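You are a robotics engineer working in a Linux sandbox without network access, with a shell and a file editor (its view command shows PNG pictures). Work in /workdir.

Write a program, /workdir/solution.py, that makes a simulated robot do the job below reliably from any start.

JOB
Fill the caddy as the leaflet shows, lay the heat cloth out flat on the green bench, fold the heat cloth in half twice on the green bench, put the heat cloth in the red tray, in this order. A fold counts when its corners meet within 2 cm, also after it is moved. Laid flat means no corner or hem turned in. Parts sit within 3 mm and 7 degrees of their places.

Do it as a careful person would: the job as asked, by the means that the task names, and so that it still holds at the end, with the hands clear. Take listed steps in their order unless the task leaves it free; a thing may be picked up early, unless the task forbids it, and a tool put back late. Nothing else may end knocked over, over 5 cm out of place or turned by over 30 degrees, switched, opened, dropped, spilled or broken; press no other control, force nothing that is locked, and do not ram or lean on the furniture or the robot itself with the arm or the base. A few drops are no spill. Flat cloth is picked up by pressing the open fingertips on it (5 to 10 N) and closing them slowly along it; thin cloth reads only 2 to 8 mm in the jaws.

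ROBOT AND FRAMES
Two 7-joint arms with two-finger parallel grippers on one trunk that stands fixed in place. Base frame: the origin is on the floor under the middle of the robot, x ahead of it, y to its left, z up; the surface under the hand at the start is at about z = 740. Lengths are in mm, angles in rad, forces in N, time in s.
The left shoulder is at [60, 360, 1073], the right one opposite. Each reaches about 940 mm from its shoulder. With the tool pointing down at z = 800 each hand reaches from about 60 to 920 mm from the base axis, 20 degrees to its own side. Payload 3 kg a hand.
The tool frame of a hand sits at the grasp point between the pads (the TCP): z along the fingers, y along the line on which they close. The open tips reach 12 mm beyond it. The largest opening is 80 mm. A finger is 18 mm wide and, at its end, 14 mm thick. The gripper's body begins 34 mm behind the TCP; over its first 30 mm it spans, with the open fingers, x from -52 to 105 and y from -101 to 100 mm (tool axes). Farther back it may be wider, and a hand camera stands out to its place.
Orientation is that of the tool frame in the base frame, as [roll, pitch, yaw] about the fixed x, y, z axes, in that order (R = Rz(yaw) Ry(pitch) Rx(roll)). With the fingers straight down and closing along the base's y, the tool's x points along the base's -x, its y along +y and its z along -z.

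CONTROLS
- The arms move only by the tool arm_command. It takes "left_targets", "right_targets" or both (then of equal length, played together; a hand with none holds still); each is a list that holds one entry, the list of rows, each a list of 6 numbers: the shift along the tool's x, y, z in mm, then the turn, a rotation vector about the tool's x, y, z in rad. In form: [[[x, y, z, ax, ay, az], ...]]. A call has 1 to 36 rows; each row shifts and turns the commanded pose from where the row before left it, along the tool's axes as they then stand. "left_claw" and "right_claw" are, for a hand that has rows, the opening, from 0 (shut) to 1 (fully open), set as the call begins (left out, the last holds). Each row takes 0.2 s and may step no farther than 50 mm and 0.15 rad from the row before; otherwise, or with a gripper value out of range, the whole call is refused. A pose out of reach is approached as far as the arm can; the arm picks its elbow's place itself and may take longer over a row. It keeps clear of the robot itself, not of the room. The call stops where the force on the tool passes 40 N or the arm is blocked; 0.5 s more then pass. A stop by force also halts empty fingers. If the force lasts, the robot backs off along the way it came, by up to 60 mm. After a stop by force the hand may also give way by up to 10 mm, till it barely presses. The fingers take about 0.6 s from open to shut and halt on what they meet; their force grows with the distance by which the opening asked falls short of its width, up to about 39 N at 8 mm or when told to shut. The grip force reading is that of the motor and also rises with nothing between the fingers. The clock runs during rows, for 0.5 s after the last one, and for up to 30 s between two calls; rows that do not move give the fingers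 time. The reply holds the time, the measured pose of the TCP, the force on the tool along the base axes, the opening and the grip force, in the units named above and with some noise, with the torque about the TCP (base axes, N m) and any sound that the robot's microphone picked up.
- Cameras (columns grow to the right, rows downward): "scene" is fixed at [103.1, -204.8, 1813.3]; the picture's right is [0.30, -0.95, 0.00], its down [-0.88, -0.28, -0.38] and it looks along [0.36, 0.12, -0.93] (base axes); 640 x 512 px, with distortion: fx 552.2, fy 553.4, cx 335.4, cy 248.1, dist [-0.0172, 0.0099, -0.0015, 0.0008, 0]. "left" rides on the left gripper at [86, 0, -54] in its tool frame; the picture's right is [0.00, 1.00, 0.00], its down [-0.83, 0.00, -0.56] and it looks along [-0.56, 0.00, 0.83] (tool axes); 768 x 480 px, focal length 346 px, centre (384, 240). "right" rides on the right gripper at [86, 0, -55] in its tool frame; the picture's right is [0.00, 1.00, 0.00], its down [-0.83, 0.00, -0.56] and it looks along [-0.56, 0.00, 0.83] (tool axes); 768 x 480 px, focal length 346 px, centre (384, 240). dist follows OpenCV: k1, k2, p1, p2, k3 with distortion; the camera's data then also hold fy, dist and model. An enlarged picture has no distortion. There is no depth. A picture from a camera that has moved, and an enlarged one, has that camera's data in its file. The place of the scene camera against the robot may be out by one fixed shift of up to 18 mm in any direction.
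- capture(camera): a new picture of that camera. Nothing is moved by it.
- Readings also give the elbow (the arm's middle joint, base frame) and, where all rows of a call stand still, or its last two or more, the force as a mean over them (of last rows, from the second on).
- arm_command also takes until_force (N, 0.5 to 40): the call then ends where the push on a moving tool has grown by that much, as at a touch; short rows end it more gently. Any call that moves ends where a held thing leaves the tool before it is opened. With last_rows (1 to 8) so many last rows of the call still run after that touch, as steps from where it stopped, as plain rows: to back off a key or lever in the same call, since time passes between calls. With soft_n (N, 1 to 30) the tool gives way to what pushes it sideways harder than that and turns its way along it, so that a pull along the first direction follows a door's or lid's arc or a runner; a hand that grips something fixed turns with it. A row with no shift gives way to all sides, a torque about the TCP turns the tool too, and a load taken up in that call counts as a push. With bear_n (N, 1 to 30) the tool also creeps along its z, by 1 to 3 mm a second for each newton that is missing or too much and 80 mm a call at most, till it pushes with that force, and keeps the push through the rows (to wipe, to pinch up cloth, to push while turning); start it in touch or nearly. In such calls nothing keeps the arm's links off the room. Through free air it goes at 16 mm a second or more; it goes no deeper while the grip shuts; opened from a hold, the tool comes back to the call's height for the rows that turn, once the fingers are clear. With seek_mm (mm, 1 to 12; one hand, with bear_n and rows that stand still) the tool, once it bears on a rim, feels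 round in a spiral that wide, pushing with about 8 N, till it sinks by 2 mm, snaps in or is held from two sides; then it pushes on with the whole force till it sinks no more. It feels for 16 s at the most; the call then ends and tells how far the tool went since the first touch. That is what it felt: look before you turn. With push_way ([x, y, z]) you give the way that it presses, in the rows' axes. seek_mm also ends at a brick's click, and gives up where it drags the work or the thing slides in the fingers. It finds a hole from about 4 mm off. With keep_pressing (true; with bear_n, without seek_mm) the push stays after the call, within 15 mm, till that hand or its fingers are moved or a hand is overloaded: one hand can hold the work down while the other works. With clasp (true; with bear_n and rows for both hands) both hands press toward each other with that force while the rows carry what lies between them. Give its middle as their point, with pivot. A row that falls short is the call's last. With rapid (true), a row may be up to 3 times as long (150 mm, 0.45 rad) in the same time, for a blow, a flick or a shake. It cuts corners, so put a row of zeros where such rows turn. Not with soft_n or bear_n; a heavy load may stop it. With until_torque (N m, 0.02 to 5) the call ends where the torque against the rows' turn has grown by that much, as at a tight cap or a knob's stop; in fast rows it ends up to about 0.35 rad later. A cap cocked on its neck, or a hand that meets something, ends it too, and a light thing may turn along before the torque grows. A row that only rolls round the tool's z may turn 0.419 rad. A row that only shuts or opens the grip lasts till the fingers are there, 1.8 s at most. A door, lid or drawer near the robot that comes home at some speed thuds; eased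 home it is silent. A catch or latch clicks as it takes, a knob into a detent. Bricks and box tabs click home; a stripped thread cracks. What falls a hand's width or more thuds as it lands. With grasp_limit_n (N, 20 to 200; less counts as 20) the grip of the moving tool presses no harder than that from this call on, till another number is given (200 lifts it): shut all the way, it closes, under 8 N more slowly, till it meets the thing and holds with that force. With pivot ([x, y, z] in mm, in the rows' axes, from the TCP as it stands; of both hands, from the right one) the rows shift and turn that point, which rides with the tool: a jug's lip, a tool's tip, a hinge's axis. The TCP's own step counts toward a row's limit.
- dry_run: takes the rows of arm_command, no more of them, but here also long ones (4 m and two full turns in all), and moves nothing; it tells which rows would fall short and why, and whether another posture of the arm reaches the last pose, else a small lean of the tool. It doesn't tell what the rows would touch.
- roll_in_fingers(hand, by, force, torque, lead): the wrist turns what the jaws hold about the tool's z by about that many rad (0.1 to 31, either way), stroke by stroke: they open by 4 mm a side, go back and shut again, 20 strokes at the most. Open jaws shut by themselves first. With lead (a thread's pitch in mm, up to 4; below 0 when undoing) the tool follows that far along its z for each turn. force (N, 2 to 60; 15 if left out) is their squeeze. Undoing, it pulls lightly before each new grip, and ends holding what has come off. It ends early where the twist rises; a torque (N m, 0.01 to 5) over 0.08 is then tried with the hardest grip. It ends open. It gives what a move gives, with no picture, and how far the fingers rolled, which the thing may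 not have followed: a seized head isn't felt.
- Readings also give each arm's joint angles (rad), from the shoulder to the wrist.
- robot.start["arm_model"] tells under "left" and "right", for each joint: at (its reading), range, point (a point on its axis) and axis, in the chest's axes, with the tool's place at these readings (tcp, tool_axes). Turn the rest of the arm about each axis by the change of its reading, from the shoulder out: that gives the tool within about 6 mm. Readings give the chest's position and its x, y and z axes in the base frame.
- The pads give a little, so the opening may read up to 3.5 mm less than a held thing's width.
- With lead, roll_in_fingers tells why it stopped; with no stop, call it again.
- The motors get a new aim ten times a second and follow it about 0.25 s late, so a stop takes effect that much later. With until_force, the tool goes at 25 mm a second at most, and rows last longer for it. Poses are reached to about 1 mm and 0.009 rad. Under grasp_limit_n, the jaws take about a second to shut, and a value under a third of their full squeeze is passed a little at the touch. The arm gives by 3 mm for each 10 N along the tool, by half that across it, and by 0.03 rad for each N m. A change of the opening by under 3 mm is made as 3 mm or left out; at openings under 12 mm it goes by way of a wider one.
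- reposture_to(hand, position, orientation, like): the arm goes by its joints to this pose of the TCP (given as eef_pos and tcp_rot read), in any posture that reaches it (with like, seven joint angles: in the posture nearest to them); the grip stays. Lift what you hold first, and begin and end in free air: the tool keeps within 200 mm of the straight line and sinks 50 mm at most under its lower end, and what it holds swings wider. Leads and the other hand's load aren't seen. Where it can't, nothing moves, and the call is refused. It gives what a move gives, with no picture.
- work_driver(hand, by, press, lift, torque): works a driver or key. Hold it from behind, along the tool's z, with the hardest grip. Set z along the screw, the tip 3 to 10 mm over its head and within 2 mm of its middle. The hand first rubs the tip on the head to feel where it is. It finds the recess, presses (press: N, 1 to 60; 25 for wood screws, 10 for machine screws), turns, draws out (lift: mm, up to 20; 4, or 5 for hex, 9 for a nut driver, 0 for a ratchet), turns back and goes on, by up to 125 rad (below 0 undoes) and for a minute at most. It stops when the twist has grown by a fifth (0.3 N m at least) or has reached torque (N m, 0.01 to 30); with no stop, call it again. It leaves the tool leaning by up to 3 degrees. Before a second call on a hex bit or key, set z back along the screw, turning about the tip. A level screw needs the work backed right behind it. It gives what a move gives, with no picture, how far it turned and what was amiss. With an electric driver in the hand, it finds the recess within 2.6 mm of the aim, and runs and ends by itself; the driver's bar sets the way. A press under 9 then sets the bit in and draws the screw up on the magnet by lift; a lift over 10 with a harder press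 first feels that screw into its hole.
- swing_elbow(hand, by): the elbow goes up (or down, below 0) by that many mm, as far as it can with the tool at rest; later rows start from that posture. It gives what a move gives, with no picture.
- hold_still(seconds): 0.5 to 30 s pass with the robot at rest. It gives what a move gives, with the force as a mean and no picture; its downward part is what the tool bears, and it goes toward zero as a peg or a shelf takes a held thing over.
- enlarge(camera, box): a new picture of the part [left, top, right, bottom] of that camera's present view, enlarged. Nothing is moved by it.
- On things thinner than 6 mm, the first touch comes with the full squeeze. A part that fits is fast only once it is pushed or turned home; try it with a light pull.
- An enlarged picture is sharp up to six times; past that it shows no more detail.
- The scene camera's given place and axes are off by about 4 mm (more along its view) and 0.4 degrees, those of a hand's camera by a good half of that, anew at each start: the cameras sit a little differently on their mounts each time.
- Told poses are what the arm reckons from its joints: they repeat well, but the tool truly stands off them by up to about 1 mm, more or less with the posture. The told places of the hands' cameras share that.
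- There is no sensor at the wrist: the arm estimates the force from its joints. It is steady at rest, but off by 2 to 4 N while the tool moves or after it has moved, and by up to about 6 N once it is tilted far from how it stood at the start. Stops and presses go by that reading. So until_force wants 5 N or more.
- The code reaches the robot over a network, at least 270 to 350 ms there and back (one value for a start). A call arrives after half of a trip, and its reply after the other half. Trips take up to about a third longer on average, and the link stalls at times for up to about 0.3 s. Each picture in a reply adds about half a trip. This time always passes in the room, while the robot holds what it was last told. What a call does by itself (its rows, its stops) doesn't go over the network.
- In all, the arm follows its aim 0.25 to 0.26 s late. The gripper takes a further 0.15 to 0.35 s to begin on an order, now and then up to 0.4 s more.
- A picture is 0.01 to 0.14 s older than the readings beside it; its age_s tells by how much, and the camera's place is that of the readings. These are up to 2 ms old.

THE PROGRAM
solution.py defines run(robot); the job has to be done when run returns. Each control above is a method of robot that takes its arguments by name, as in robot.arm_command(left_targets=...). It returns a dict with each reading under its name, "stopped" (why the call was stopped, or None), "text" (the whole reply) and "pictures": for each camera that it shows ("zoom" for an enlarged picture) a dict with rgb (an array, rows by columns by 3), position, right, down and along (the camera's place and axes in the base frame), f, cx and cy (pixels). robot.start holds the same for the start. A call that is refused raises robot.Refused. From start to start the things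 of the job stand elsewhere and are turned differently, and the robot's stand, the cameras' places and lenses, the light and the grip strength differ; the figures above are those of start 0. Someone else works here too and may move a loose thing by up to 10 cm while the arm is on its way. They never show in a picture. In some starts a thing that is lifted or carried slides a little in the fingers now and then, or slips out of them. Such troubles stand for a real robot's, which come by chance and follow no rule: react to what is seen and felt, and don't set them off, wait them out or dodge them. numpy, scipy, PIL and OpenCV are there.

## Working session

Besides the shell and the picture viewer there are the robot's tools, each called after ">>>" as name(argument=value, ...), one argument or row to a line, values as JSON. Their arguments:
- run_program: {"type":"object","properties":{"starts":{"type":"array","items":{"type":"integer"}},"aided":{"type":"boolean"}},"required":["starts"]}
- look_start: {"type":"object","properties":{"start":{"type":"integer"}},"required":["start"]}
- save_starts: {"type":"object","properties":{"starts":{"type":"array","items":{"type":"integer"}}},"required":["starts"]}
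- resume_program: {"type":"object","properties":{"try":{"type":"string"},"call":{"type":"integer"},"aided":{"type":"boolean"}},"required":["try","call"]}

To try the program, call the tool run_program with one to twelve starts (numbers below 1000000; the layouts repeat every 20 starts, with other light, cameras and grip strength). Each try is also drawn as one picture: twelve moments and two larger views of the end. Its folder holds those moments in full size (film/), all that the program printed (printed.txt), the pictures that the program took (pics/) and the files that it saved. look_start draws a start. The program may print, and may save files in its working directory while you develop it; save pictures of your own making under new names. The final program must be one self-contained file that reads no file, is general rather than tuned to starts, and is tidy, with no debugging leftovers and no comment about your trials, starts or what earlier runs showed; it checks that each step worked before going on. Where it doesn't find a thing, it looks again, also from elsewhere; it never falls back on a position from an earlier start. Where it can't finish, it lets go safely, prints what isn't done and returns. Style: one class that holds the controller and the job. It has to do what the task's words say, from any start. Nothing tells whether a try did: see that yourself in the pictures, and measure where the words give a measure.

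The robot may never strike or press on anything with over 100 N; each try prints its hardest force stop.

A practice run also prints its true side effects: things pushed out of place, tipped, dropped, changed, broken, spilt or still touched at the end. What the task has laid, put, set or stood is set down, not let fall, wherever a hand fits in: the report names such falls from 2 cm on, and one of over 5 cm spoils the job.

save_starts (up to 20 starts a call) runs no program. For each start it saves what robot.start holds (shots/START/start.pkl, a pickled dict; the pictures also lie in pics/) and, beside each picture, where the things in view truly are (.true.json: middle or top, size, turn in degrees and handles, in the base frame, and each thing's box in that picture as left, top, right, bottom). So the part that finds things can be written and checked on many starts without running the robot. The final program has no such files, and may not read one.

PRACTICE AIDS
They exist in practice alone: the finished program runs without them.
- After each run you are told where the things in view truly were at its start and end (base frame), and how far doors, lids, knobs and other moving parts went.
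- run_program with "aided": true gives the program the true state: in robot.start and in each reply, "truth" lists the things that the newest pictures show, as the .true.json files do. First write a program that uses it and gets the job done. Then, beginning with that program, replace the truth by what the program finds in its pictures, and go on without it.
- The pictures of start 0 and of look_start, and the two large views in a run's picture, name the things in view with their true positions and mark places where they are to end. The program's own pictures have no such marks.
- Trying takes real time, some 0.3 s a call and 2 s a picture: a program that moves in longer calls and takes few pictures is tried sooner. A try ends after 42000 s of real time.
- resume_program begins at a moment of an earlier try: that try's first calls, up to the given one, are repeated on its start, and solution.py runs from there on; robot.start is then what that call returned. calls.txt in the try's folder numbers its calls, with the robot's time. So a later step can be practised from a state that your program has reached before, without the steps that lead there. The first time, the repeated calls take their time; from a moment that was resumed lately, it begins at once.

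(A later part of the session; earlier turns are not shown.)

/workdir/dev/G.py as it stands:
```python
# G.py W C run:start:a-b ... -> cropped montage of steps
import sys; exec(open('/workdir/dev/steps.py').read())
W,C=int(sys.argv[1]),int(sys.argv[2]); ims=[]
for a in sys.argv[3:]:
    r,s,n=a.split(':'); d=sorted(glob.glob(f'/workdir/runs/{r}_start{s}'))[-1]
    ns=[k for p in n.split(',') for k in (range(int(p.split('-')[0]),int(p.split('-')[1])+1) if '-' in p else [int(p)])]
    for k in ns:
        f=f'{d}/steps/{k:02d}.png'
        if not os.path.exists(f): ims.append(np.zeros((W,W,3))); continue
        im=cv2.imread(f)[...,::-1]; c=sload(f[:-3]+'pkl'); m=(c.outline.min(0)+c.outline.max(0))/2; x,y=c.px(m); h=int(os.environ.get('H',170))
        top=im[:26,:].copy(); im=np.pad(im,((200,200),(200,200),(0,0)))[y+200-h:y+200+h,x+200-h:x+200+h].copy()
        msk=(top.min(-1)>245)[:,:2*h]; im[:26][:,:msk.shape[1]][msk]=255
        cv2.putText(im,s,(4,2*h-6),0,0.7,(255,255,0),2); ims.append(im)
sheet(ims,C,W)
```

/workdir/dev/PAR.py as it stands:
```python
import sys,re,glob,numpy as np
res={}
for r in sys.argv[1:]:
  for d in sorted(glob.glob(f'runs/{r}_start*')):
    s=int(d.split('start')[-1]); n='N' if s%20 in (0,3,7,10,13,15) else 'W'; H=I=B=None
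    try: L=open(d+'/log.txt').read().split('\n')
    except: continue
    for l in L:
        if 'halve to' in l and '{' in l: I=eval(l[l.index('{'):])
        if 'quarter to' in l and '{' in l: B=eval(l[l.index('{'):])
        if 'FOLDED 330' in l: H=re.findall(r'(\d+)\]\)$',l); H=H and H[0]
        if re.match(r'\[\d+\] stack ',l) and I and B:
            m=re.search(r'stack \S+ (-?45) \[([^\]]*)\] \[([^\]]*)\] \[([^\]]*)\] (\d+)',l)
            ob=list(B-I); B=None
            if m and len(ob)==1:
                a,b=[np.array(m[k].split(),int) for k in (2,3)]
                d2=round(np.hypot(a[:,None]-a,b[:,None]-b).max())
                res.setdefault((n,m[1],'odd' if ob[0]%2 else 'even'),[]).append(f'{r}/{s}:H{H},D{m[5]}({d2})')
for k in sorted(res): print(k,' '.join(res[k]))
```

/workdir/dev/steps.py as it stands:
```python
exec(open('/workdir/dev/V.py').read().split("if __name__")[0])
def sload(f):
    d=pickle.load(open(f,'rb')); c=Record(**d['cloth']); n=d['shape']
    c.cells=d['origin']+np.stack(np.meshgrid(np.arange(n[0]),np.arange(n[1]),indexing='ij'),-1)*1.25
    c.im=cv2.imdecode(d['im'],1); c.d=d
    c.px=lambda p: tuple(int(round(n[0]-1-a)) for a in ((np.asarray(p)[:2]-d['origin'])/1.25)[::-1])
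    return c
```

>>> run_program(
  starts=[460,463,467,470,473,475,461,464,466,469,472,478],
  aided=true,
)

```text
start 460: the program ran to its end; ended at 2103 s after 882 calls; force stops 1, the hardest at 57 N; side effects: none; picture: runs/163_start460/film.png
truly, at the start (base frame, mm): wooden caddy middle [434.0, 250.0, 757.0], turned 25.0 degrees; green stringer tube middle [587.0, 342.0, 797.0], turned -83.0 degrees; red stringer tube middle [608.0, 216.0, 797.0], turned -75.0 degrees; blue stringer tube middle [428.0, 53.0, 797.0], turned -102.0 degrees; black stringer tube middle [591.0, 126.0, 797.0], turned -124.0 degrees; short candle middle [283.0, 350.0, 779.0], turned -97.0 degrees; short candle middle [257.0, 141.0, 779.0], turned -62.0 degrees; candle block middle [532.0, 37.0, 765.0], turned -132.0 degrees; glue bottle middle [347.0, -111.0, 784.0], turned 85.0 degrees; heat cloth middle [491.0, -115.0, 759.0], its own corners [[451.0, -11.0, 741.0], [424.0, -156.0, 753.0], [492.0, -268.0, 753.0], [606.0, -71.0, 741.0]], 37% lying open; green bench top [570.0, -107.0, 740.0], turned 90.0 degrees; kit tray top [440.0, -485.0, 744.0], turned -90.0 degrees; leaflet middle [771.0, 85.0, 873.0], turned -80.0 degrees; red tray middle [440.0, -485.0, 755.0], turned -90.0 degrees
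truly, at the end (base frame, mm): wooden caddy middle [434.0, 247.0, 757.0], turned 24.0 degrees; green stringer tube middle [480.0, 298.0, 805.0], turned -83.0 degrees; red stringer tube middle [365.0, 248.0, 805.0], turned -76.0 degrees; blue stringer tube middle [441.0, 282.0, 805.0], turned -105.0 degrees; black stringer tube middle [403.0, 264.0, 805.0], turned -125.0 degrees; short candle middle [428.0, 214.0, 787.0], turned -126.0 degrees; short candle middle [391.0, 197.0, 787.0], turned -66.0 degrees; candle block middle [462.0, 230.0, 773.0], turned -155.0 degrees; glue bottle middle [500.0, 246.0, 792.0], turned 86.0 degrees; heat cloth middle [401.0, -207.0, 746.0], its own corners [[455.0, -369.0, 751.0], [455.0, -157.0, 741.0], [340.0, 8.0, 747.0], [571.0, -173.0, 744.0]], 53% lying open; green bench top [570.0, -107.0, 740.0], turned 90.0 degrees; kit tray top [442.0, -485.0, 744.0], turned -90.0 degrees; red tray middle [442.0, -485.0, 755.0], turned -90.0 degrees

start 463: the program ran to its end; ended at 2067 s after 864 calls; force stops 0; side effects: none; picture: runs/163_start463/film.png
truly, at the start (base frame, mm): wooden caddy middle [455.0, 296.0, 757.0], turned -107.0 degrees; green stringer tube middle [437.0, 440.0, 797.0], turned -109.0 degrees; red stringer tube middle [579.0, 364.0, 797.0], turned -104.0 degrees; blue stringer tube middle [564.0, 216.0, 797.0], turned -107.0 degrees; black stringer tube middle [669.0, 171.0, 797.0], turned -62.0 degrees; short candle middle [345.0, 414.0, 779.0], turned -54.0 degrees; short candle middle [426.0, 501.0, 779.0], turned -60.0 degrees; candle block middle [261.0, 315.0, 765.0], turned -32.0 degrees; glue bottle middle [310.0, 159.0, 784.0], turned 168.0 degrees; heat cloth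 middle [496.0, 13.0, 762.0], its own corners [[455.0, 98.0, 749.0], [431.0, -33.0, 743.0], [518.0, -133.0, 741.0], [519.0, 81.0, 741.0]], 29% lying open; green bench top [570.0, 43.0, 740.0], turned 90.0 degrees; kit tray top [440.0, -335.0, 744.0], turned -90.0 degrees; leaflet middle [713.0, 423.0, 873.0], turned -91.0 degrees; red tray middle [440.0, -335.0, 755.0], turned -90.0 degrees
truly, at the end (base frame, mm): wooden caddy middle [460.0, 298.0, 757.0], turned -108.0 degrees; green stringer tube middle [467.0, 229.0, 805.0], turned -113.0 degrees; red stringer tube middle [507.0, 350.0, 805.0], turned -108.0 degrees; blue stringer tube middle [480.0, 269.0, 805.0], turned -110.0 degrees; black stringer tube middle [493.0, 310.0, 805.0], turned -65.0 degrees; short candle middle [452.0, 365.0, 787.0], turned 23.0 degrees; short candle middle [439.0, 325.0, 787.0], turned -95.0 degrees; candle block middle [427.0, 289.0, 773.0], turned -108.0 degrees; glue bottle middle [415.0, 250.0, 792.0], turned 151.0 degrees; heat cloth middle [533.0, -65.0, 742.0], its own corners [[686.0, -224.0, 756.0], [672.0, 66.0, 741.0], [372.0, 103.0, 746.0], [366.0, -216.0, 750.0]], 94% lying open; green bench top [570.0, 43.0, 740.0], turned 90.0 degrees; kit tray top [441.0, -336.0, 744.0], turned -90.0 degrees; red tray middle [441.0, -336.0, 755.0], turned -90.0 degrees; leaflet middle [713.0, 423.0, 873.0], turned -91.0 degrees

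start 467: the program ran to its end; ended at 2178 s after 902 calls; force stops 3, the hardest at 55 N; side effects: none; picture: runs/163_start467/film.png
truly, at the start (base frame, mm): wooden caddy middle [425.0, 160.0, 757.0], turned -64.0 degrees; green stringer tube middle [485.0, 374.0, 797.0], turned -62.0 degrees; red stringer tube middle [593.0, 285.0, 797.0], turned -114.0 degrees; blue stringer tube middle [574.0, 229.0, 797.0], turned -60.0 degrees; black stringer tube middle [553.0, 113.0, 797.0], turned -92.0 degrees; short candle middle [424.0, 359.0, 779.0], turned -79.0 degrees; short candle middle [279.0, 314.0, 779.0], turned -125.0 degrees; candle block middle [618.0, 75.0, 765.0], turned 82.0 degrees; glue bottle middle [507.0, 304.0, 784.0], turned 15.0 degrees; heat cloth middle [498.0, -114.0, 763.0], its own corners [[503.0, -33.0, 741.0], [423.0, -134.0, 741.0], [492.0, -257.0, 741.0], [569.0, -38.0, 741.0]], 26% lying open; green bench top [570.0, -57.0, 740.0], turned 90.0 degrees; kit tray top [440.0, -435.0, 744.0], turned -90.0 degrees; leaflet middle [774.0, 292.0, 873.0], turned -85.0 degrees
truly, at the end (base frame, mm): wooden caddy middle [427.0, 165.0, 757.0], turned -67.0 degrees; green stringer tube middle [478.0, 118.0, 805.0], turned -66.0 degrees; red stringer tube middle [429.0, 235.0, 805.0], turned -115.0 degrees; blue stringer tube middle [461.0, 157.0, 805.0], turned -63.0 degrees; black stringer tube middle [445.0, 195.0, 805.0], turned -93.0 degrees; short candle middle [394.0, 172.0, 787.0], turned -80.0 degrees; short candle middle [378.0, 209.0, 787.0], turned 141.0 degrees; candle block middle [408.0, 137.0, 773.0], turned 113.0 degrees; glue bottle middle [425.0, 99.0, 792.0], turned 16.0 degrees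; heat cloth middle [588.0, -178.0, 751.0], its own corners [[561.0, -270.0, 741.0], [495.0, -58.0, 741.0], [549.0, -209.0, 741.0], [727.0, -328.0, 742.0]], 45% lying open; green bench top [570.0, -57.0, 740.0], turned 90.0 degrees; kit tray top [441.0, -437.0, 744.0], turned -90.0 degrees; red tray middle [441.0, -437.0, 755.0], turned -90.0 degrees

start 470: the program ran to its end; ended at 948 s after 420 calls; force stops 1, the hardest at 52 N; side effects: none; picture: runs/163_start470/film.png
truly, at the start (base frame, mm): wooden caddy middle [469.0, 394.0, 757.0], turned 88.0 degrees; green stringer tube middle [564.0, 405.0, 797.0], turned -91.0 degrees; red stringer tube middle [566.0, 348.0, 797.0], turned -87.0 degrees; blue stringer tube middle [515.0, 185.0, 797.0], turned -56.0 degrees; black stringer tube middle [507.0, 238.0, 797.0], turned -64.0 degrees; short candle middle [290.0, 386.0, 779.0], turned -112.0 degrees; short candle middle [366.0, 433.0, 779.0], turned -116.0 degrees; candle block middle [412.0, 204.0, 765.0], turned -146.0 degrees; glue bottle middle [269.0, 276.0, 784.0], turned 101.0 degrees; heat cloth middle [508.0, -64.0, 759.0], its own corners [[496.0, -2.0, 741.0], [446.0, -122.0, 747.0], [509.0, -206.0, 741.0], [565.0, 8.0, 741.0]], 30% lying open; green bench top [570.0, -7.0, 740.0], turned 90.0 degrees; kit tray top [440.0, -385.0, 744.0], turned -90.0 degrees; leaflet middle [708.0, 362.0, 873.0], turned -87.0 degrees; red tray middle [440.0, -385.0, 755.0], turned -90.0 degrees
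truly, at the end (base frame, mm): wooden caddy middle [469.0, 390.0, 757.0], turned 86.0 degrees; green stringer tube middle [446.0, 455.0, 805.0], turned -96.0 degrees; red stringer tube middle [437.0, 329.0, 805.0], turned -91.0 degrees; blue stringer tube middle [443.0, 413.0, 805.0], turned -56.0 degrees; black stringer tube middle [440.0, 371.0, 805.0], turned -69.0 degrees; short candle middle [492.0, 328.0, 787.0], turned -115.0 degrees; short candle middle [495.0, 368.0, 787.0], turned -116.0 degrees; candle block middle [498.0, 406.0, 773.0], turned 175.0 degrees; glue bottle middle [503.0, 447.0, 792.0], turned 142.0 degrees; heat cloth middle [444.0, -393.0, 747.0], its own corners [[533.0, -321.0, 747.0], [534.0, -326.0, 745.0], [533.0, -324.0, 752.0], [530.0, -319.0, 750.0]], 26% lying open; green bench top [570.0, -7.0, 740.0], turned 90.0 degrees; kit tray top [440.0, -384.0, 744.0], turned -90.0 degrees; red tray middle [440.0, -384.0, 755.0], turned -90.0 degrees; leaflet middle [708.0, 362.0, 873.0], turned -87.0 degrees

start 473: the program ran to its end; ended at 2041 s after 849 calls; force stops 4, the hardest at 60 N; side effects: none; picture: runs/163_start473/film.png
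truly, at the start (base frame, mm): wooden caddy middle [434.0, 157.0, 757.0], turned -64.0 degrees; green stringer tube middle [513.0, 323.0, 797.0], turned -61.0 degrees; red stringer tube middle [577.0, 330.0, 797.0], turned -77.0 degrees; blue stringer tube middle [555.0, 254.0, 797.0], turned -76.0 degrees; black stringer tube middle [595.0, 169.0, 797.0], turned -117.0 degrees; short candle middle [292.0, 378.0, 779.0], turned -63.0 degrees; short candle middle [433.0, 374.0, 779.0], turned -110.0 degrees; candle block middle [311.0, 76.0, 765.0], turned -175.0 degrees; glue bottle middle [300.0, 159.0, 784.0], turned -57.0 degrees; heat cloth middle [472.0, -73.0, 758.0], its own corners [[408.0, 42.0, 742.0], [391.0, -91.0, 744.0], [483.0, -220.0, 741.0], [561.0, 18.0, 741.0]], 36% lying open; green bench top [570.0, -57.0, 740.0], turned 90.0 degrees; kit tray top [440.0, -435.0, 744.0], turned -90.0 degrees; leaflet middle [757.0, 215.0, 873.0], turned -94.0 degrees; red tray middle [440.0, -435.0, 755.0], turned -90.0 degrees
truly, at the end (base frame, mm): wooden caddy middle [433.0, 161.0, 757.0], turned -66.0 degrees; green stringer tube middle [484.0, 114.0, 805.0], turned -63.0 degrees; red stringer tube middle [434.0, 230.0, 805.0], turned -79.0 degrees; blue stringer tube middle [467.0, 152.0, 805.0], turned -78.0 degrees; black stringer tube middle [450.0, 191.0, 805.0], turned -119.0 degrees; short candle middle [384.0, 204.0, 787.0], turned -156.0 degrees; short candle middle [401.0, 168.0, 787.0], turned -107.0 degrees; candle block middle [415.0, 133.0, 773.0], turned 113.0 degrees; glue bottle middle [433.0, 95.0, 792.0], turned -58.0 degrees; heat cloth middle [474.0, -128.0, 742.0], its own corners [[688.0, -215.0, 743.0], [388.0, -322.0,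 741.0], [263.0, -39.0, 741.0], [558.0, 63.0, 757.0]], 97% lying open; green bench top [570.0, -57.0, 740.0], turned 90.0 degrees; kit tray top [441.0, -438.0, 744.0], turned -90.0 degrees; red tray middle [441.0, -438.0, 755.0], turned -90.0 degrees; leaflet middle [757.0, 215.0, 873.0], turned -94.0 degrees

start 475: the program ran to its end; ended at 821 s after 354 calls; force stops 0; side effects: none; picture: runs/163_start475/film.png
truly, at the start (base frame, mm): wooden caddy middle [396.0, 235.0, 757.0], turned -165.0 degrees; green stringer tube middle [642.0, 458.0, 797.0], turned -66.0 degrees; red stringer tube middle [553.0, 395.0, 797.0], turned -90.0 degrees; blue stringer tube middle [550.0, 313.0, 797.0], turned -81.0 degrees; black stringer tube middle [554.0, 252.0, 797.0], turned -112.0 degrees; short candle middle [328.0, 518.0, 779.0], turned -118.0 degrees; short candle middle [266.0, 372.0, 779.0], turned -93.0 degrees; candle block middle [417.0, 360.0, 765.0], turned -73.0 degrees; glue bottle middle [415.0, 455.0, 784.0], turned -114.0 degrees; heat cloth middle [448.0, 10.0, 760.0], its own corners [[416.0, 89.0, 767.0], [362.0, -9.0, 745.0], [439.0, -132.0, 741.0], [575.0, 84.0, 741.0]], 34% lying open; green bench top [570.0, 43.0, 740.0], turned 90.0 degrees; kit tray top [440.0, -335.0, 744.0], turned -90.0 degrees; leaflet middle [773.0, 340.0, 873.0], turned -91.0 degrees; red tray middle [440.0, -335.0, 755.0], turned -90.0 degrees
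truly, at the end (base frame, mm): wooden caddy middle [395.0, 236.0, 757.0], turned -164.0 degrees; green stringer tube middle [342.0, 192.0, 805.0], turned -65.0 degrees; red stringer tube middle [463.0, 226.0, 805.0], turned -89.0 degrees; blue stringer tube middle [382.0, 203.0, 805.0], turned -80.0 degrees; black stringer tube middle [422.0, 215.0, 805.0], turned -110.0 degrees; short candle middle [445.0, 279.0, 787.0], turned -122.0 degrees; short candle middle [406.0, 269.0, 787.0], turned 8.0 degrees; candle block middle [370.0, 257.0, 773.0], turned -75.0 degrees; glue bottle middle [330.0, 247.0, 792.0], turned -112.0 degrees; heat cloth middle [441.0, -345.0, 747.0], its own corners [[529.0, -270.0, 747.0], [532.0, -280.0, 745.0], [527.0, -278.0, 751.0], [525.0, -267.0, 752.0]], 27% lying open; green bench top [570.0, 43.0, 740.0], turned 90.0 degrees; kit tray top [441.0, -336.0, 744.0], turned -90.0 degrees; red tray middle [441.0, -336.0, 755.0], turned -90.0 degrees; leaflet middle [773.0, 340.0, 873.0], turned -91.0 degrees

start 461: the program ran to its end; ended at 911 s after 396 calls; force stops 0; side effects: none; picture: runs/163_start461/film.png
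truly, at the start (base frame, mm): wooden caddy middle [622.0, 442.0, 757.0], turned 170.0 degrees; green stringer tube middle [615.0, 309.0, 797.0], turned -89.0 degrees; red stringer tube middle [674.0, 297.0, 797.0], turned -68.0 degrees; blue stringer tube middle [591.0, 164.0, 797.0], turned -65.0 degrees; black stringer tube middle [718.0, 58.0, 797.0], turned -79.0 degrees; short candle middle [504.0, 272.0, 779.0], turned -123.0 degrees; short candle middle [383.0, 342.0, 779.0], turned -121.0 degrees; candle block middle [603.0, 235.0, 765.0], turned 101.0 degrees; glue bottle middle [425.0, 175.0, 784.0], turned -49.0 degrees; heat cloth middle [546.0, -106.0, 760.0], its own corners [[539.0, -5.0, 741.0], [491.0, -136.0, 753.0], [505.0, -260.0, 762.0], [667.0, -60.0, 741.0]], 37% lying open; green bench top [670.0, -57.0, 740.0], turned 90.0 degrees; kit tray top [540.0, -435.0, 744.0], turned -90.0 degrees; red tray middle [540.0, -435.0, 755.0], turned -90.0 degrees; leaflet middle [867.0, 215.0, 873.0], turned -89.0 degrees
truly, at the end (base frame, mm): wooden caddy middle [624.0, 441.0, 757.0], turned 168.0 degrees; green stringer tube middle [556.0, 426.0, 805.0], turned -92.0 degrees; red stringer tube middle [680.0, 400.0, 805.0], turned -68.0 degrees; blue stringer tube middle [598.0, 417.0, 805.0], turned -67.0 degrees; black stringer tube middle [639.0, 409.0, 805.0], turned -80.0 degrees; short candle middle [649.0, 465.0, 787.0], turned -102.0 degrees; short candle middle [689.0, 456.0, 787.0], turned -123.0 degrees; candle block middle [612.0, 472.0, 773.0], turned 168.0 degrees; glue bottle middle [572.0, 480.0, 792.0], turned -51.0 degrees; heat cloth middle [535.0, -435.0, 747.0], its own corners [[619.0, -356.0, 747.0], [610.0, -357.0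, 749.0], [605.0, -349.0, 745.0], [613.0, -352.0, 745.0]], 26% lying open; green bench top [670.0, -57.0, 740.0], turned 90.0 degrees; kit tray top [539.0, -434.0, 744.0], turned -90.0 degrees; red tray middle [539.0, -434.0, 755.0], turned -90.0 degrees

start 464: the program ran to its end; ended at 873 s after 382 calls; force stops 0; side effects: none; picture: runs/163_start464/film.png
truly, at the start (base frame, mm): wooden caddy middle [451.0, 182.0, 757.0], turned 85.0 degrees; green stringer tube middle [710.0, 236.0, 797.0], turned -69.0 degrees; red stringer tube middle [616.0, 190.0, 797.0], turned -118.0 degrees; blue stringer tube middle [639.0, 237.0, 797.0], turned -107.0 degrees; black stringer tube middle [556.0, 89.0, 797.0], turned -58.0 degrees; short candle middle [382.0, 335.0, 779.0], turned -106.0 degrees; short candle middle [522.0, 311.0, 779.0], turned -74.0 degrees; candle block middle [358.0, 236.0, 765.0], turned 84.0 degrees; glue bottle middle [470.0, 465.0, 784.0], turned 47.0 degrees; heat cloth middle [550.0, -50.0, 760.0], its own corners [[518.0, 44.0, 748.0], [477.0, -81.0, 742.0], [569.0, -206.0, 741.0], [650.0, 25.0, 741.0]], 32% lying open; green bench top [670.0, -57.0, 740.0], turned 90.0 degrees; kit tray top [540.0, -435.0, 744.0], turned -90.0 degrees; red tray middle [540.0, -435.0, 755.0], turned -90.0 degrees; leaflet middle [847.0, 226.0, 873.0], turned -92.0 degrees
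truly, at the end (base frame, mm): wooden caddy middle [452.0, 181.0, 757.0], turned 84.0 degrees; green stringer tube middle [430.0, 247.0, 805.0], turned -68.0 degrees; red stringer tube middle [418.0, 121.0, 805.0], turned -119.0 degrees; blue stringer tube middle [426.0, 205.0, 805.0], turned -107.0 degrees; black stringer tube middle [422.0, 163.0, 805.0], turned -59.0 degrees; short candle middle [478.0, 159.0, 787.0], turned -139.0 degrees; short candle middle [474.0, 119.0, 787.0], turned -74.0 degrees; candle block middle [482.0, 197.0, 773.0], turned 84.0 degrees; glue bottle middle [486.0, 237.0, 792.0], turned 45.0 degrees; heat cloth middle [535.0, -436.0, 747.0], its own corners [[609.0, -351.0, 749.0], [606.0, -350.0, 745.0], [609.0, -353.0, 747.0], [611.0, -354.0, 749.0]], 26% lying open; green bench top [670.0, -57.0, 740.0], turned 90.0 degrees; kit tray top [541.0, -438.0, 744.0], turned -90.0 degrees; red tray middle [541.0, -438.0, 755.0], turned -90.0 degrees

start 466: the program ran to its end; ended at 2066 s after 913 calls; force stops 4, the hardest at 58 N; side effects: none; picture: runs/163_start466/film.png
truly, at the start (base frame, mm): wooden caddy middle [446.0, 227.0, 757.0], turned -84.0 degrees; green stringer tube middle [590.0, 392.0, 797.0], turned -123.0 degrees; red stringer tube middle [572.0, 202.0, 797.0], turned -84.0 degrees; blue stringer tube middle [609.0, 295.0, 797.0], turned -84.0 degrees; black stringer tube middle [630.0, 222.0, 797.0], turned -128.0 degrees; short candle middle [399.0, 441.0, 779.0], turned -66.0 degrees; short candle middle [312.0, 361.0, 779.0], turned -79.0 degrees; candle block middle [590.0, 520.0, 765.0], turned -145.0 degrees; glue bottle middle [324.0, 151.0, 784.0], turned 113.0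 degrees; heat cloth middle [581.0, -35.0, 758.0], its own corners [[565.0, 28.0, 741.0], [535.0, -104.0, 752.0], [598.0, -187.0, 741.0], [690.0, 71.0, 741.0]], 37% lying open; green bench top [620.0, -7.0, 740.0], turned 90.0 degrees; kit tray top [490.0, -385.0, 744.0], turned -90.0 degrees; red tray middle [490.0, -385.0, 755.0], turned -90.0 degrees; leaflet middle [806.0, 271.0, 873.0], turned -97.0 degrees
truly, at the end (base frame, mm): wooden caddy middle [445.0, 228.0, 757.0], turned -84.0 degrees; green stringer tube middle [480.0, 168.0, 805.0], turned -122.0 degrees; red stringer tube middle [467.0, 293.0, 805.0], turned -82.0 degrees; blue stringer tube middle [475.0, 209.0, 805.0], turned -84.0 degrees; black stringer tube middle [470.0, 251.0, 805.0], turned -129.0 degrees; short candle middle [415.0, 243.0, 787.0], turned -122.0 degrees; short candle middle [410.0, 285.0, 787.0], turned 135.0 degrees; candle block middle [420.0, 206.0, 773.0], turned -173.0 degrees; glue bottle middle [423.0, 165.0, 792.0], turned 113.0 degrees; heat cloth middle [515.0, -126.0, 743.0], its own corners [[682.0, -292.0, 745.0], [365.0, -270.0, 747.0], [340.0, 21.0, 743.0], [645.0, 7.0, 741.0]], 87% lying open; green bench top [620.0, -7.0, 740.0], turned 90.0 degrees; kit tray top [490.0, -389.0, 744.0], turned -90.0 degrees; red tray middle [490.0, -389.0, 755.0], turned -90.0 degrees

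start 469: the program ran to its end; ended at 984 s after 409 calls; force stops 1, the hardest at 60 N; side effects: none; picture: runs/163_start469/film.png
truly, at the start (base frame, mm): wooden caddy middle [580.0, 441.0, 757.0], turned 126.0 degrees; green stringer tube middle [741.0, 433.0, 797.0], turned -65.0 degrees; red stringer tube middle [730.0, 391.0, 797.0], turned -91.0 degrees; blue stringer tube middle [643.0, 192.0, 797.0], turned -107.0 degrees; black stringer tube middle [755.0, 119.0, 797.0], turned -72.0 degrees; short candle middle [447.0, 496.0, 779.0], turned -93.0 degrees; short candle middle [440.0, 378.0, 779.0], turned -80.0 degrees; candle block middle [577.0, 227.0, 765.0], turned -7.0 degrees; glue bottle middle [508.0, 84.0, 784.0], turned -35.0 degrees; heat cloth middle [610.0, 59.0, 759.0], its own corners [[569.0, 108.0, 741.0], [542.0, 26.0, 744.0], [646.0, -66.0, 741.0], [699.0, 174.0, 741.0]], 32% lying open; green bench top [720.0, 43.0, 740.0], turned 90.0 degrees; kit tray top [590.0, -335.0, 744.0], turned -90.0 degrees; red tray middle [590.0, -335.0, 755.0], turned -90.0 degrees
truly, at the end (base frame, mm): wooden caddy middle [583.0, 434.0, 757.0], turned 123.0 degrees; red stringer tube middle [594.0, 365.0, 805.0], turned -95.0 degrees; blue stringer tube middle [548.0, 437.0, 805.0], turned -114.0 degrees; black stringer tube middle [571.0, 401.0, 805.0], turned -74.0 degrees; short candle middle [617.0, 433.0, 787.0], turned -147.0 degrees; short candle middle [639.0, 398.0, 787.0], turned -79.0 degrees; candle block middle [597.0, 465.0, 773.0], turned 123.0 degrees; glue bottle middle [574.0, 499.0, 792.0], turned 1.0 degrees; heat cloth middle [586.0, -341.0, 748.0], its own corners [[660.0, -253.0,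 750.0], [660.0, -260.0, 745.0], [663.0, -263.0, 749.0], [661.0, -253.0, 749.0]], 27% lying open; green bench top [720.0, 43.0, 740.0], turned 90.0 degrees; kit tray top [591.0, -342.0, 744.0], turned -90.0 degrees; red tray middle [591.0, -342.0, 755.0], turned -90.0 degrees

start 472: the program ran to its end; ended at 1814 s after 741 calls; force stops 0; side effects: none; picture: runs/163_start472/film.png
truly, at the start (base frame, mm): wooden caddy middle [473.0, 296.0, 757.0], turned -10.0 degrees; green stringer tube middle [582.0, 468.0, 797.0], turned -111.0 degrees; red stringer tube middle [610.0, 372.0, 797.0], turned -72.0 degrees; blue stringer tube middle [611.0, 309.0, 797.0], turned -105.0 degrees; black stringer tube middle [621.0, 246.0, 797.0], turned -100.0 degrees; short candle middle [458.0, 558.0, 779.0], turned -105.0 degrees; short candle middle [402.0, 422.0, 779.0], turned -64.0 degrees; candle block middle [449.0, 185.0, 765.0], turned 178.0 degrees; glue bottle middle [509.0, 158.0, 784.0], turned -104.0 degrees; heat cloth middle [556.0, -5.0, 760.0], its own corners [[575.0, 80.0, 741.0], [473.0, -22.0, 741.0], [504.0, -140.0, 741.0], [664.0, 49.0, 769.0]], 31% lying open; green bench top [620.0, 43.0, 740.0], turned 90.0 degrees; kit tray top [490.0, -335.0, 744.0], turned -90.0 degrees; leaflet middle [751.0, 257.0, 873.0], turned -91.0 degrees; red tray middle [490.0, -335.0, 755.0], turned -90.0 degrees
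truly, at the end (base frame, mm): wooden caddy middle [469.0, 295.0, 757.0], turned -12.0 degrees; green stringer tube middle [536.0, 308.0, 805.0], turned -114.0 degrees; red stringer tube middle [413.0, 336.0, 805.0], turned -76.0 degrees; blue stringer tube middle [495.0, 317.0, 805.0], turned -103.0 degrees; black stringer tube middle [454.0, 326.0, 805.0], turned -102.0 degrees; short candle middle [404.0, 279.0, 787.0], turned -102.0 degrees; short candle middle [444.0, 271.0, 787.0], turned -89.0 degrees; candle block middle [481.0, 263.0, 773.0], turned -11.0 degrees; glue bottle middle [521.0, 254.0, 792.0], turned -105.0 degrees; heat cloth middle [486.0, -331.0, 748.0], its own corners [[558.0, -241.0, 747.0], [567.0, -254.0, 755.0], [561.0, -251.0, 760.0], [555.0, -240.0, 745.0]], 27% lying open; green bench top [620.0, 43.0, 740.0], turned 90.0 degrees; kit tray top [491.0, -332.0, 744.0], turned -90.0 degrees; red tray middle [491.0, -332.0, 755.0], turned -90.0 degrees; leaflet middle [751.0, 257.0, 873.0], turned -91.0 degrees

start 478: the program ran to its end; ended at 963 s after 425 calls; force stops 1, the hardest at 53 N; side effects: none; picture: runs/163_start478/film.png
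truly, at the start (base frame, mm): wooden caddy middle [499.0, 246.0, 757.0], turned -61.0 degrees; green stringer tube middle [542.0, 391.0, 797.0], turned -92.0 degrees; red stringer tube middle [613.0, 413.0, 797.0], turned -76.0 degrees; blue stringer tube middle [666.0, 189.0, 797.0], turned -113.0 degrees; black stringer tube middle [646.0, 279.0, 797.0], turned -71.0 degrees; short candle middle [448.0, 481.0, 779.0], turned -109.0 degrees; short candle middle [405.0, 381.0, 779.0], turned -57.0 degrees; candle block middle [335.0, 321.0, 765.0], turned -173.0 degrees; glue bottle middle [351.0, 153.0, 784.0], turned 48.0 degrees; heat cloth middle [537.0, 56.0, 761.0], its own corners [[473.0, 130.0, 751.0], [480.0, -6.0, 741.0], [583.0, -83.0, 741.0], [626.0, 169.0, 742.0]], 35% lying open; green bench top [620.0, 43.0, 740.0], turned 90.0 degrees; kit tray top [490.0, -335.0, 744.0], turned -90.0 degrees; leaflet middle [811.0, 289.0, 873.0], turned -91.0 degrees; red tray middle [490.0, -335.0, 755.0], turned -90.0 degrees
truly, at the end (base frame, mm): wooden caddy middle [498.0, 244.0, 757.0], turned -61.0 degrees; green stringer tube middle [553.0, 202.0, 805.0], turned -90.0 degrees; red stringer tube middle [492.0, 313.0, 805.0], turned -76.0 degrees; blue stringer tube middle [533.0, 239.0, 805.0], turned -116.0 degrees; black stringer tube middle [512.0, 276.0, 805.0], turned -72.0 degrees; short candle middle [444.0, 283.0, 787.0], turned -107.0 degrees; short candle middle [463.0, 247.0, 787.0], turned -102.0 degrees; candle block middle [482.0, 214.0, 773.0], turned -153.0 degrees; glue bottle middle [502.0, 178.0, 792.0], turned 47.0 degrees; heat cloth middle [487.0, -337.0, 748.0], its own corners [[560.0, -250.0, 747.0], [559.0, -254.0, 745.0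], [564.0, -258.0, 747.0], [560.0, -251.0, 746.0]], 26% lying open; green bench top [620.0, 43.0, 740.0], turned 90.0 degrees; kit tray top [492.0, -336.0, 744.0], turned -90.0 degrees; red tray middle [492.0, -336.0, 755.0], turned -90.0 degrees
```

```bash
cd /workdir; cat dev/S2.sh; dev/S2.sh 163 | cut -c1-1500; python dev/PAR.py 163
```

```text
#!/bin/bash
# S2.sh RUN : one compact line per start
for d in /workdir/runs/$1_start*; do python - $d <<'P'
import sys,re
L=open(sys.argv[1]+'/log.txt').read().split('\n'); o=[]
for l in L:
    m=re.match(r'\[(\d+)\] (\S+) ?(.*)',l)
    if not m: continue
    t,k,r=m.groups()
    if k=='CADDY': o.append(f'C{t}')
    elif k=='ATTEMPT': o.append(f'|{t}:')
    elif k=='kinds': o.append('h'+''.join(x[0] for x in re.findall(r"'(corner|hem)'",r)))
    elif k=='rubbed': o.append('r')
    elif k=='cloth' and ')' in r:
        s=float(re.findall(r'([\d.]+)\)\)$',r)[0]) if re.findall(r'([\d.]+)\)\)$',r) else 0
        if 0.6<s<0.9 or (s<=0.6 and not(0.49<s<0.56 or 0.24<s<0.29)): o.append(f'{s:.1f}'[1:])
    elif k=='FOLDED': o.append(('H' if r.startswith('330') else 'Q')+('+' if 'True' in r else '-')+(re.findall(r'(\d+)\]\)$',r) or ['?'])[0])
    elif k=='move' and 'passed its limit' in r: o.append('!'+re.search(r'at (\d+) N',r)[1]+'N')
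    elif k=='move' and 'ELBOW' not in r: o.append('!slip' if 'left the tool' in r else '!stop')
    elif k=='ALL': o.append(f'DONE{t}')
    elif k=='UNFINISHED': o.append('UNF '+r)
    elif k=='Traceback': o.append('CRASH')
print(sys.argv[1].split('start')[-1],' '.join(o))
P
done
460 C287 |364: .4 hch hcc H+10 !slip Q+19 hh |855: .4 hhc .6 .6 hcc hcc r H-33 hcc |1379: .5 hch .6 hhc .8 hcc H-18 hch |1877: hcc .4 hhc UNF dev time limit
461 C290 |366: .4 hhc hcc r H+8 !slip !slip !slip Q+14 Q+16 DONE901
463 C323 |403: .3 hch hcc H+9 !slip Q+17 hh |880: .4 hhc hhc H+12 hcc |1371: hcc .7 hcc r r r r !stop !stop r !stop !stop r hcc r r UNF dev time limit
464 C288 |366: .3 hcc hcc H+11 !slip Q+7 Q+8 DONE862
466 C272 |350: .4 .4 hch H+10 !slip !slip !slip Q+14 Q+14 Q+14 hc |904: .3 !stop !stop !stop !stop !stop !stop hhc .5 .5 hhh !slip hcc H+9 !slip Q+25 hh |1504: .3 hhc .4 hch .6 .6 hch hcc hcc hcc UNF dev time limit
467 C296 |374: hcc .3 hhc hch hch !47N r r H+10 !stop Q+31 hh |1102: .3 hhc .6 hhc .6 hhh hcc r H+8 hcc |1711: hcc H+15 !stop !slip Q+23 r Q+22 hh |2130: UNF dev time limit
469 C371 |451: .3 hcc hcc H+4 !slip Q+14 Q+10 DONE973
470 C287 |362: .3 hch hcc r H+6 !slip Q+9 Q+9 DONE918
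472 C305 |380: .3 hcc .4 hhc .8 hch r hcc r hcc .8 hch r r r hcc r r r H+13 Q+19 Q+21 DONE1783
473 C284 |359: .4 hcc hcc r r H+12 !slip Q+20 r Q+20 hh |970: .4 hhc !stop hhc hcc hch hhc r r r r r hcc r UNF dev time limit
475 C282 |363: .4 hcc H+8 !slip Q+12 Q+16 DONE790
478 !slip C342 |417: .4 hcc hcc r H+8 !slip Q+13 Q+9 DONE926
('N', '45', 'even') 163/467:H10,D31(30) 163/467:H15,D23(19)
('N', '45', 'odd') 163/460:H10,D19(17) 163/463:H9,D18(18) 163/470:H6,D9(8) 163/473:H12,D20(17) 163/475:H8,D12(11)
('W', '-45', 'even') 163/461:H8,D15(15)
('W', '-45', 'odd') 163/464:H11,D7(6) 163/466:H10,D14(12) 163/466:H9,D25(24) 163/469:H4,D14(14) 163/472:H13,D19(17) 163/478:H8,D13(13)
```

```bash
cd /workdir && for s in 460 463 473 472 467 475; do echo == $s; grep -E "stack|FOLDED 165|ragged|quartered" runs/163_start$s/log.txt | cut -c1-220; done; echo; grep -nE -A14 "FOLDED 165" runs/163_start466/log.txt | cut -c1-260 | head -60
```

```text
== 460
[681] ragged 55 [ 326. -189.] -114 9.2 8.0
[685] ragged 56 [638. -67.] -24 9.0 11.0
[759] stack 0 45 [-2  0  7 -4] [  3   0 -12  -6] [ 0  4  7 10] 19 17 4.6
[765] quartered ([[0, 0, 4], [2, -2, 0], [-7, 0, 10], [-8, 12, 7]], [19])
[787] FOLDED 165.0 True [165. 167. 177. 179.] [12.0] ([[0, 0, 4], [2, -2, 0], [-7, 0, 10], [-8, 12, 7]], [19])
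[791] ragged 60 [ 623. -226.] 29 21.75 12.0
== 463
[706] ragged 56 [ 575. -238.] -44 7.0 9.0
[709] ragged 57 [568. 101.] 47 5.69 6.0
[785] stack 0 45 [-2  0  9  1] [  0   0 -14  -6] [0 2 4 4] 18 18 4.4
[796] quartered ([[0, 0, 2], [-2, -3, 0], [-6, 2, 4], [-9, 12, 3]], [17])
[814] FOLDED 165.0 True [164. 167. 174. 177.] [9.0] ([[0, 0, 2], [-2, -3, 0], [-6, 2, 4], [-9, 12, 3]], [17])
[818] ragged 61 [651. -74.] 29 20.05 9.0
[1184] ragged 82 [406. 100.] 134 3.0 5.0
[1188] ragged 83 [ 408. -236.] -134 14.31 10.0
== 473
[754] ragged 58 [ 510. -312.] -47 12.76 10.0
[757] ragged 59 [518.  27.] 45 11.0 13.0
[833] stack 0 45 [-2  0  4 -4] [  0   0 -16  -8] [ 0  2 10 17] 20 18 4.8
[839] quartered ([[0, 0, 1], [-1, -2, 0], [-9, 0, 18], [-13, 10, 10]], [20])
[856] FOLDED 165.0 True [167. 167. 173. 174.] [17.0] ([[0, 0, 1], [-1, -2, 0], [-9, 0, 18], [-13, 10, 10]], [20])
[907] FOLDED 165.0 True [167. 167. 172. 176.] [19.0] ([[0, 0, 1], [0, -2, 0], [-7, 0, 17], [-13, 10, 10]], [20])
[912] ragged 66 [ 709. -131.] 31 22.8 19.0
== 472
[1600] ragged 103 [ 500. -243.] -50 18.81 15.0
[1603] ragged 104 [526.  92.] 41 3.01 4.0
[1665] stack 0 -45 [-1  0  8  2] [  2   0 -13 -10] [ 0  2  9 13] 19 17 4.7
[1671] quartered ([[0, 0, 2], [14, 2, 9], [9, -2, 13], [-3, 0, 0]], [19])
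[1686] FOLDED 165.0 True [165. 169. 175. 181.] [12.0] ([[0, 0, 2], [14, 2, 9], [9, -2, 13], [-3, 0, 0]], [19])
[1690] ragged 108 [534.   2.] 110 19.68 12.0
[1779] FOLDED 165.0 True [166. 167. 175. 180.] [17.0] ([[0, 0, 6], [8, -13, 14], [3, -10, 19], [-3, 2, 4]], [21])
[1783] ragged 114 [ 560. -290.] 48 19.29 17.0
== 467
[926] ragged 67 [415.  -8.] 140 9.0 11.0
[930] ragged 68 [ 447. -344.] -130 13.13 7.0
[1010] stack 0 45 [-17   0   0 -25] [18  0  0 17] [ 3  8 10  3] 31 30 4.9
[1016] quartered ([[0, 0, 3], [-4, -8, 3], [-8, 22, 10], [-9, 22, 8]], [31])
[1038] FOLDED 165.0 True [167. 168. 172. 178.] [11.0] ([[0, 0, 3], [-4, -8, 3], [-8, 22, 10], [-9, 22, 8]], [31])
[1043] ragged 72 [ 646. -166.] 29 32.02 11.0
[1602] ragged 99 [ 312. -169.] -121 12.0 14.0
[1606] ragged 100 [633. -89.] -31 7.15 8.0
[1907] ragged 115 [410.  -5.] 149 5.0 7.0
[1911] ragged 116 [ 495. -331.] -121 20.87 15.0
[1990] stack 0 45 [ 0  0  8 -7] [ -4   0 -11   0] [ 0  2  1 14] 23 18 4.9
[1995] quartered ([[0, 0, 0], [4, -2, 2], [-3, 10, 1], [1, -9, 14]], [23])
[2014] FOLDED 165.0 True [168. 168. 172. 172.] [19.0] ([[0, 0, 0], [4, -2, 2], [-3, 10, 1], [1, -9, 14]], [23])
[2066] FOLDED 165.0 True [169. 169. 171. 173.] [19.0] ([[0, 0, 0], [3, -2, 2], [-4, 9, 2], [2, -8, 14]], [22])
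[2071] ragged 123 [ 712. -148.] 30 26.58 19.0
== 475
[572] ragged 49 [302. -90.] -136 4.0 6.0
[576] ragged 50 [638. -93.] -46 7.0 9.0
[651] stack 0 45 [-7  0  1 -8] [ 3  0 -4  2] [0 1 4 4] 12 11 4.4
[661] quartered ([[0, 0, 1], [0, -8, 0], [-2, -8, 5], [-3, 3, 5]], [12])
[680] FOLDED 165.0 True [165. 167. 173. 174.] [11.0] ([[0, 0, 1], [0, -8, 0], [-2, -8, 5], [-3, 3, 5]], [12])
[684] ragged 54 [651. -69.] 28 16.4 11.0
[785] FOLDED 165.0 True [166. 167. 176. 179.] [17.0] ([[0, 0, 6], [4, -10, 4], [-2, -8, 10], [-3, 2, 11]], [16])
[790] ragged 60 [ 528. -292.] 39 15.41 17.0

66:[664] FOLDED 165.0 True [167. 168. 171. 171.] [9.0] ([[0, 0, 1], [-2, -4, 3], [-8, -9, 9], [-3, -2, 0]], [14])
67-[664] STEP 6 [[537.0, -6.0, 742.0], [535.0, -10.0, 744.0], [529.0, -15.0, 750.0], [534.0, -8.0, 741.0]] None
68-[668] ragged 60 [534.  -9.] 108 7.44 9.0
69-[668] fin [ 592.26 -218.4 ] corner [ 602.76 -239.54] angle -72.21
70-[697] tray [ 491. -399.    0.] [ 491. -387.    0.] 8.31
71-[708] STEP 7 [[537.0, -6.0, 742.0], [535.0, -10.0, 744.0], [529.0, -15.0, 750.0], [534.0, -8.0, 741.0]] {'right': (([ 587., -229.,  756.,  153.,    0.,    0.]), 36)}
72-[718] pinch [('right', (757.4), 0.0, 27.2)]
73-[718] fin held 0.0 ([[0, 0, 1], [-2, -4, 3], [-8, -8, 9], [-3, -1, 0]], [14])
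74-[718] drawn 0.0 ([[0, 0, 1], [-2, -4, 3], [-8, -8, 9], [-3, -1, 0]], [14]) [ 418.88 -471.12  763.5    90.63    0.      0.  ]
75-[742] cloth (([ 566.7 , -124.73]), (0.2649075987144169))
76:[742] FOLDED 165.0 True [168. 169. 169. 170.] [10.0] ([[0, 0, 1], [-2, -3, 3], [-8, -8, 9], [-3, -1, 0]], [14])
77-[742] STEP 8 [[539.0, -9.0, 742.0], [537.0, -12.0, 744.0], [531.0, -17.0, 750.0], [536.0, -10.0, 741.0]] None
78-[746] ragged 66 [536. -11.] 106 8.0 10.0
79-[746] fin [ 590.14 -221.75] corner [ 599.88 -243.25] angle -74.22
80-[759] STEP 9 [[539.0, -9.0, 742.0], [537.0, -12.0, 744.0], [531.0, -17.0, 750.0], [536.0, -10.0, 741.0]] {'right': (([ 584., -232.,  756.,  151.,    0.,    0.]), 36)}
81-[774] pinch [('right', (757.2), 1.4, 2.7)]
82-[778] pinch [('right', (758.1), 0.0, 28.4)]
83-[778] fin held 0.0 ([[0, 0, 1], [-2, -4, 3], [-9, -9, 9], [-3, -2, 0]], [15])
84-[778] drawn 0.0 ([[0, 0, 1], [-2, -4, 3], [-9, -9, 9], [-3, -2, 0]], [15]) [ 418.88 -471.12  763.5    90.56    0.      0.  ]
85-[801] cloth (([ 566.66, -126.62]), (0.2648645546372819))
86:[801] FOLDED 165.0 True [168. 169. 169. 170.] [9.0] ([[0, 0, 1], [-2, -4, 3], [-9, -8, 9], [-3, -2, 0]], [14])
87-[801] STEP 10 [[541.0, -10.0, 742.0], [539.0, -14.0, 744.0], [532.0, -18.0, 750.0], [538.0, -12.0, 741.0]] None
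88-[806] ragged 70 [538. -12.] 106 7.16 9.0
89-[835] tray [ 491. -477.    0.] [ 491. -387.    0.] 90
90-[835] square [ 530. -140.    5.] [ 491. -477.    0.]
91-[852] cloth (([ 566.78, -126.51]), (0.2645919421487603))
92-[864] STEP 11 [[541.0, -10.0, 742.0], [539.0, -14.0, 744.0], [532.0, -18.0, 750.0], [538.0, -12.0, 741.0]] {'left': (([ 550.,  -47.,  752., -123.,    0.,    0.]), 42)}
93-[864] kinds {'left': 'corner'}
94-[876] pinch [('left', (758.1), 2.5, 36.9)]
95-[886] can_follow no
96-[886] can_follow no
97-[886] can_follow no
98-[886] can_follow no
99-[886] one [ 714.41 -123.87  759.62    5.    -24.      0.  ] [ 261.03 -163.53 1210.      5.    -24.      0.  ]
100-[897] move ('ELBOW', [('left', ([ 301.,  148., 1131.]), ([ 703., -126.,  768.,    5.,  -24.,   -0.]))])
--
177:[1432] FOLDED 165.0 True [167. 168. 176. 177.] [11.0] ([[0, 0, 2], [-10, -3, 0], [-17, -11, 9], [6, -4, 17]], [25])
178-[1432] STEP 19 [[546.0, -8.0, 743.0], [536.0, -11.0, 741.0], [529.0, -19.0, 750.0], [552.0, -12.0, 758.0]] None
179-[1437] ragged 104 [534. -13.] 107 23.26 11.0
180-[1437] square [ 530. -140.    5.] [ 491. -477.    0.]
181-[1448] cloth (([ 570.07, -122.72]), (0.27162247474747475))
182-[1459] STEP 20 [[546.0, -8.0, 743.0], [536.0, -11.0, 741.0], [529.0, -19.0, 750.0], [552.0, -12.0, 758.0]] {'left': (([ 538.,  -64.,  752., -115.,    0.,    0.]), 42)}
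183-[1459] kinds {'left': 'hem'}
184-[1471] pinch [('left', (757.0), 2.2, 37.1)]
185-[1481] can_follow no
186-[1481] can_follow no
187-[1481] can_follow no
188-[1481] can_follow no
189-[1481] one [ 714.41 -123.87  759.62    5.    -24.      0.  ] [ 261.03 -163.53 1210.      5.    -24.      0.  ]
190-[1493] move ('ELBOW', [('left', ([ 318.,  169., 1131.]), ([ 706., -124.,  769.,    5.,  -24.,    0.]))])
191-[1504] ATTEMPT 2
```

```bash
cd /workdir && cat dev/PAR.py; for r in 158 162 163; do for d in runs/${r}_start*; do grep -H "stack" $d/log.txt | sed 's/runs\///; s/\/log.txt//' ; done; done | cut -c1-150; H=260 python dev/G.py 260 6 163:466:6,7,9 163:460:7 163:463:6 163:473:8
```

```text
import sys,re,glob,numpy as np
res={}
for r in sys.argv[1:]:
  for d in sorted(glob.glob(f'runs/{r}_start*')):
    s=int(d.split('start')[-1]); n='N' if s%20 in (0,3,7,10,13,15) else 'W'; H=I=B=None
    try: L=open(d+'/log.txt').read().split('\n')
    except: continue
    for l in L:
        if 'halve to' in l and '{' in l: I=eval(l[l.index('{'):])
        if 'quarter to' in l and '{' in l: B=eval(l[l.index('{'):])
        if 'FOLDED 330' in l: H=re.findall(r'(\d+)\]\)$',l); H=H and H[0]
        if re.match(r'\[\d+\] stack ',l) and I and B:
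            m=re.search(r'stack \S+ (-?45) \[([^\]]*)\] \[([^\]]*)\] \[([^\]]*)\] (\d+)',l)
            ob=list(B-I); B=None
            if m and len(ob)==1:
                a,b=[np.array(m[k].split(),int) for k in (2,3)]
                d2=round(np.hypot(a[:,None]-a,b[:,None]-b).max())
                res.setdefault((n,m[1],'odd' if ob[0]%2 else 'even'),[]).append(f'{r}/{s}:H{H},D{m[5]}({d2})')
for k in sorted(res): print(k,' '.join(res[k]))
158_start342:[731] stack 1 -45 [9 0 5 3] [-3  0  2  4] [0 1 2 3] 10 10 4.2
158_start342:[735] stack 0 -45 [8 0 5 3] [-4  0  2  4] [0 1 2 3] 10 9 4.8
158_start349:[760] stack 1 -45 [7 0 9 8] [-8  0 -8 -5] [ 0  2 10 11] 14 12 4.9
158_start349:[764] stack 0 -45 [6 0 9 7] [-8  0 -8 -6] [ 0  2 10 10] 14 12 5.3
158_start350:[1150] stack 1 45 [10  0  7  0] [ -5   0 -11   0] [ 0  3 13 11] 16 13 4.0
158_start350:[1154] stack 0 45 [ 9  0  6 -1] [ -5   0 -11   0] [ 0  3 13 11] 16 13 4.4
158_start355:[718] stack 1 45 [ -5   0   5 -15] [ 4  0  1 17] [0 1 4 0] 26 26 4.1
158_start355:[722] stack 0 45 [ -4   0   6 -13] [ 5  0  1 18] [0 2 4 0] 27 26 4.6
158_start359:[1081] stack 1 -45 [-8  0  1  0] [ 8  0 -5 -3] [ 1  9  8 17] 21 16 5.0
158_start359:[1085] stack 0 -45 [-7  0  1  1] [ 9  0 -5 -4] [ 0  9  8 16] 22 16 5.0
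158_start360:[846] stack 1 45 [  1   0   2 -11] [-8  0 -3  7] [ 0  1  6 14] 24 19 4.6
158_start360:[850] stack 0 45 [  0   0   2 -10] [-8  0 -3  7] [ 0  1  5 14] 22 17 4.9
158_start363:[1183] stack 1 45 [-28   0  19  13] [ 14   0 -14 -13] [ 8 10  0 10] 55 54 4.3
158_start363:[1187] stack 0 45 [-27   0  18  12] [ 15   0 -16 -14] [ 8  9  1 10] 55 55 4.6
158_start370:[909] stack 1 45 [-17   0   5  -9] [ 9  0 -9  1] [3 3 6 6] 28 28 4.1
158_start370:[913] stack 0 45 [-16   0   5  -8] [11  0 -9  2] [4 3 6 6] 29 28 4.4
162_start423:[505] stack 0 45 [-3  0 -1 -5] [-1  0  0  3] [0 2 7 8] 9 6 4.5
162_start428:[618] stack 0 -45 [ -3   0 -17  -4] [  3   0 -19  -1] [ 1  3  4 23] 29 26 4.6
162_start430:[693] stack 0 -45 [1 0 5 0] [ 4  0 -2  2] [0 2 1 8] 10 7 4.2
162_start433:[497] stack 0 -45 [-5  0 13 11] [  3   0 -13 -10] [0 4 6 7] 25 24 5.0
162_start447:[739] stack 0 45 [-1  0 -3 -7] [ 4  0  7 12] [ 0  1 10  8] 15 14 5.0
162_start450:[551] stack 0 -45 [14  0 22 15] [ -8   0 -16 -13] [0 1 0 5] 27 27 4.8
162_start453:[567] stack 0 -45 [ 6  0 12 13] [ -4   0 -11  -8] [0 1 6 8] 17 16 4.9
163_start460:[759] stack 0 45 [-2  0  7 -4] [  3   0 -12  -6] [ 0  4  7 10] 19 17 4.6
163_start461:[786] stack 0 -45 [-7  0  6 -6] [ 2  0 -5 -1] [0 2 3 4] 15 14 4.7
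163_start463:[785] stack 0 45 [-2  0  9  1] [  0   0 -14  -6] [0 2 4 4] 18 18 4.4
163_start464:[733] stack 0 -45 [-2  0  2  1] [5 0 0 5] [0 1 3 3] 7 6 4.7
163_start466:[637] stack 0 -45 [ -3   0  -4 -11] [2 0 0 4] [0 1 3 9] 14 11 4.3
163_start466:[1402] stack 0 -45 [ -7   0  -1 -17] [ 9  0 -6 12] [ 0  2 17  9] 25 24 4.7
163_start467:[1010] stack 0 45 [-17   0   0 -25] [18  0  0 17] [ 3  8 10  3] 31 30 4.9
163_start467:[1990] stack 0 45 [ 0  0  8 -7] [ -4   0 -11   0] [ 0  2  1 14] 23 18 4.9
163_start469:[837] stack 0 -45 [-1  0 -3 -5] [ 4  0 11 13] [0 6 5 5] 14 14 4.8
163_start470:[781] stack 0 45 [-1  0  3 -3] [-3  0 -5  1] [0 2 4 7] 9 9 4.5
163_start472:[1665] stack 0 -45 [-1  0  8  2] [  2   0 -13 -10] [ 0  2  9 13] 19 17 4.7
163_start473:[833] stack 0 45 [-2  0  4 -4] [  0   0 -16  -8] [ 0  2 10 17] 20 18 4.8
163_start475:[651] stack 0 45 [-7  0  1 -8] [ 3  0 -4  2] [0 1 4 4] 12 11 4.4
163_start478:[810] stack 0 -45 [-3  0 -5 -6] [ 3  0  8 11] [0 2 0 0] 13 13 4.4
```

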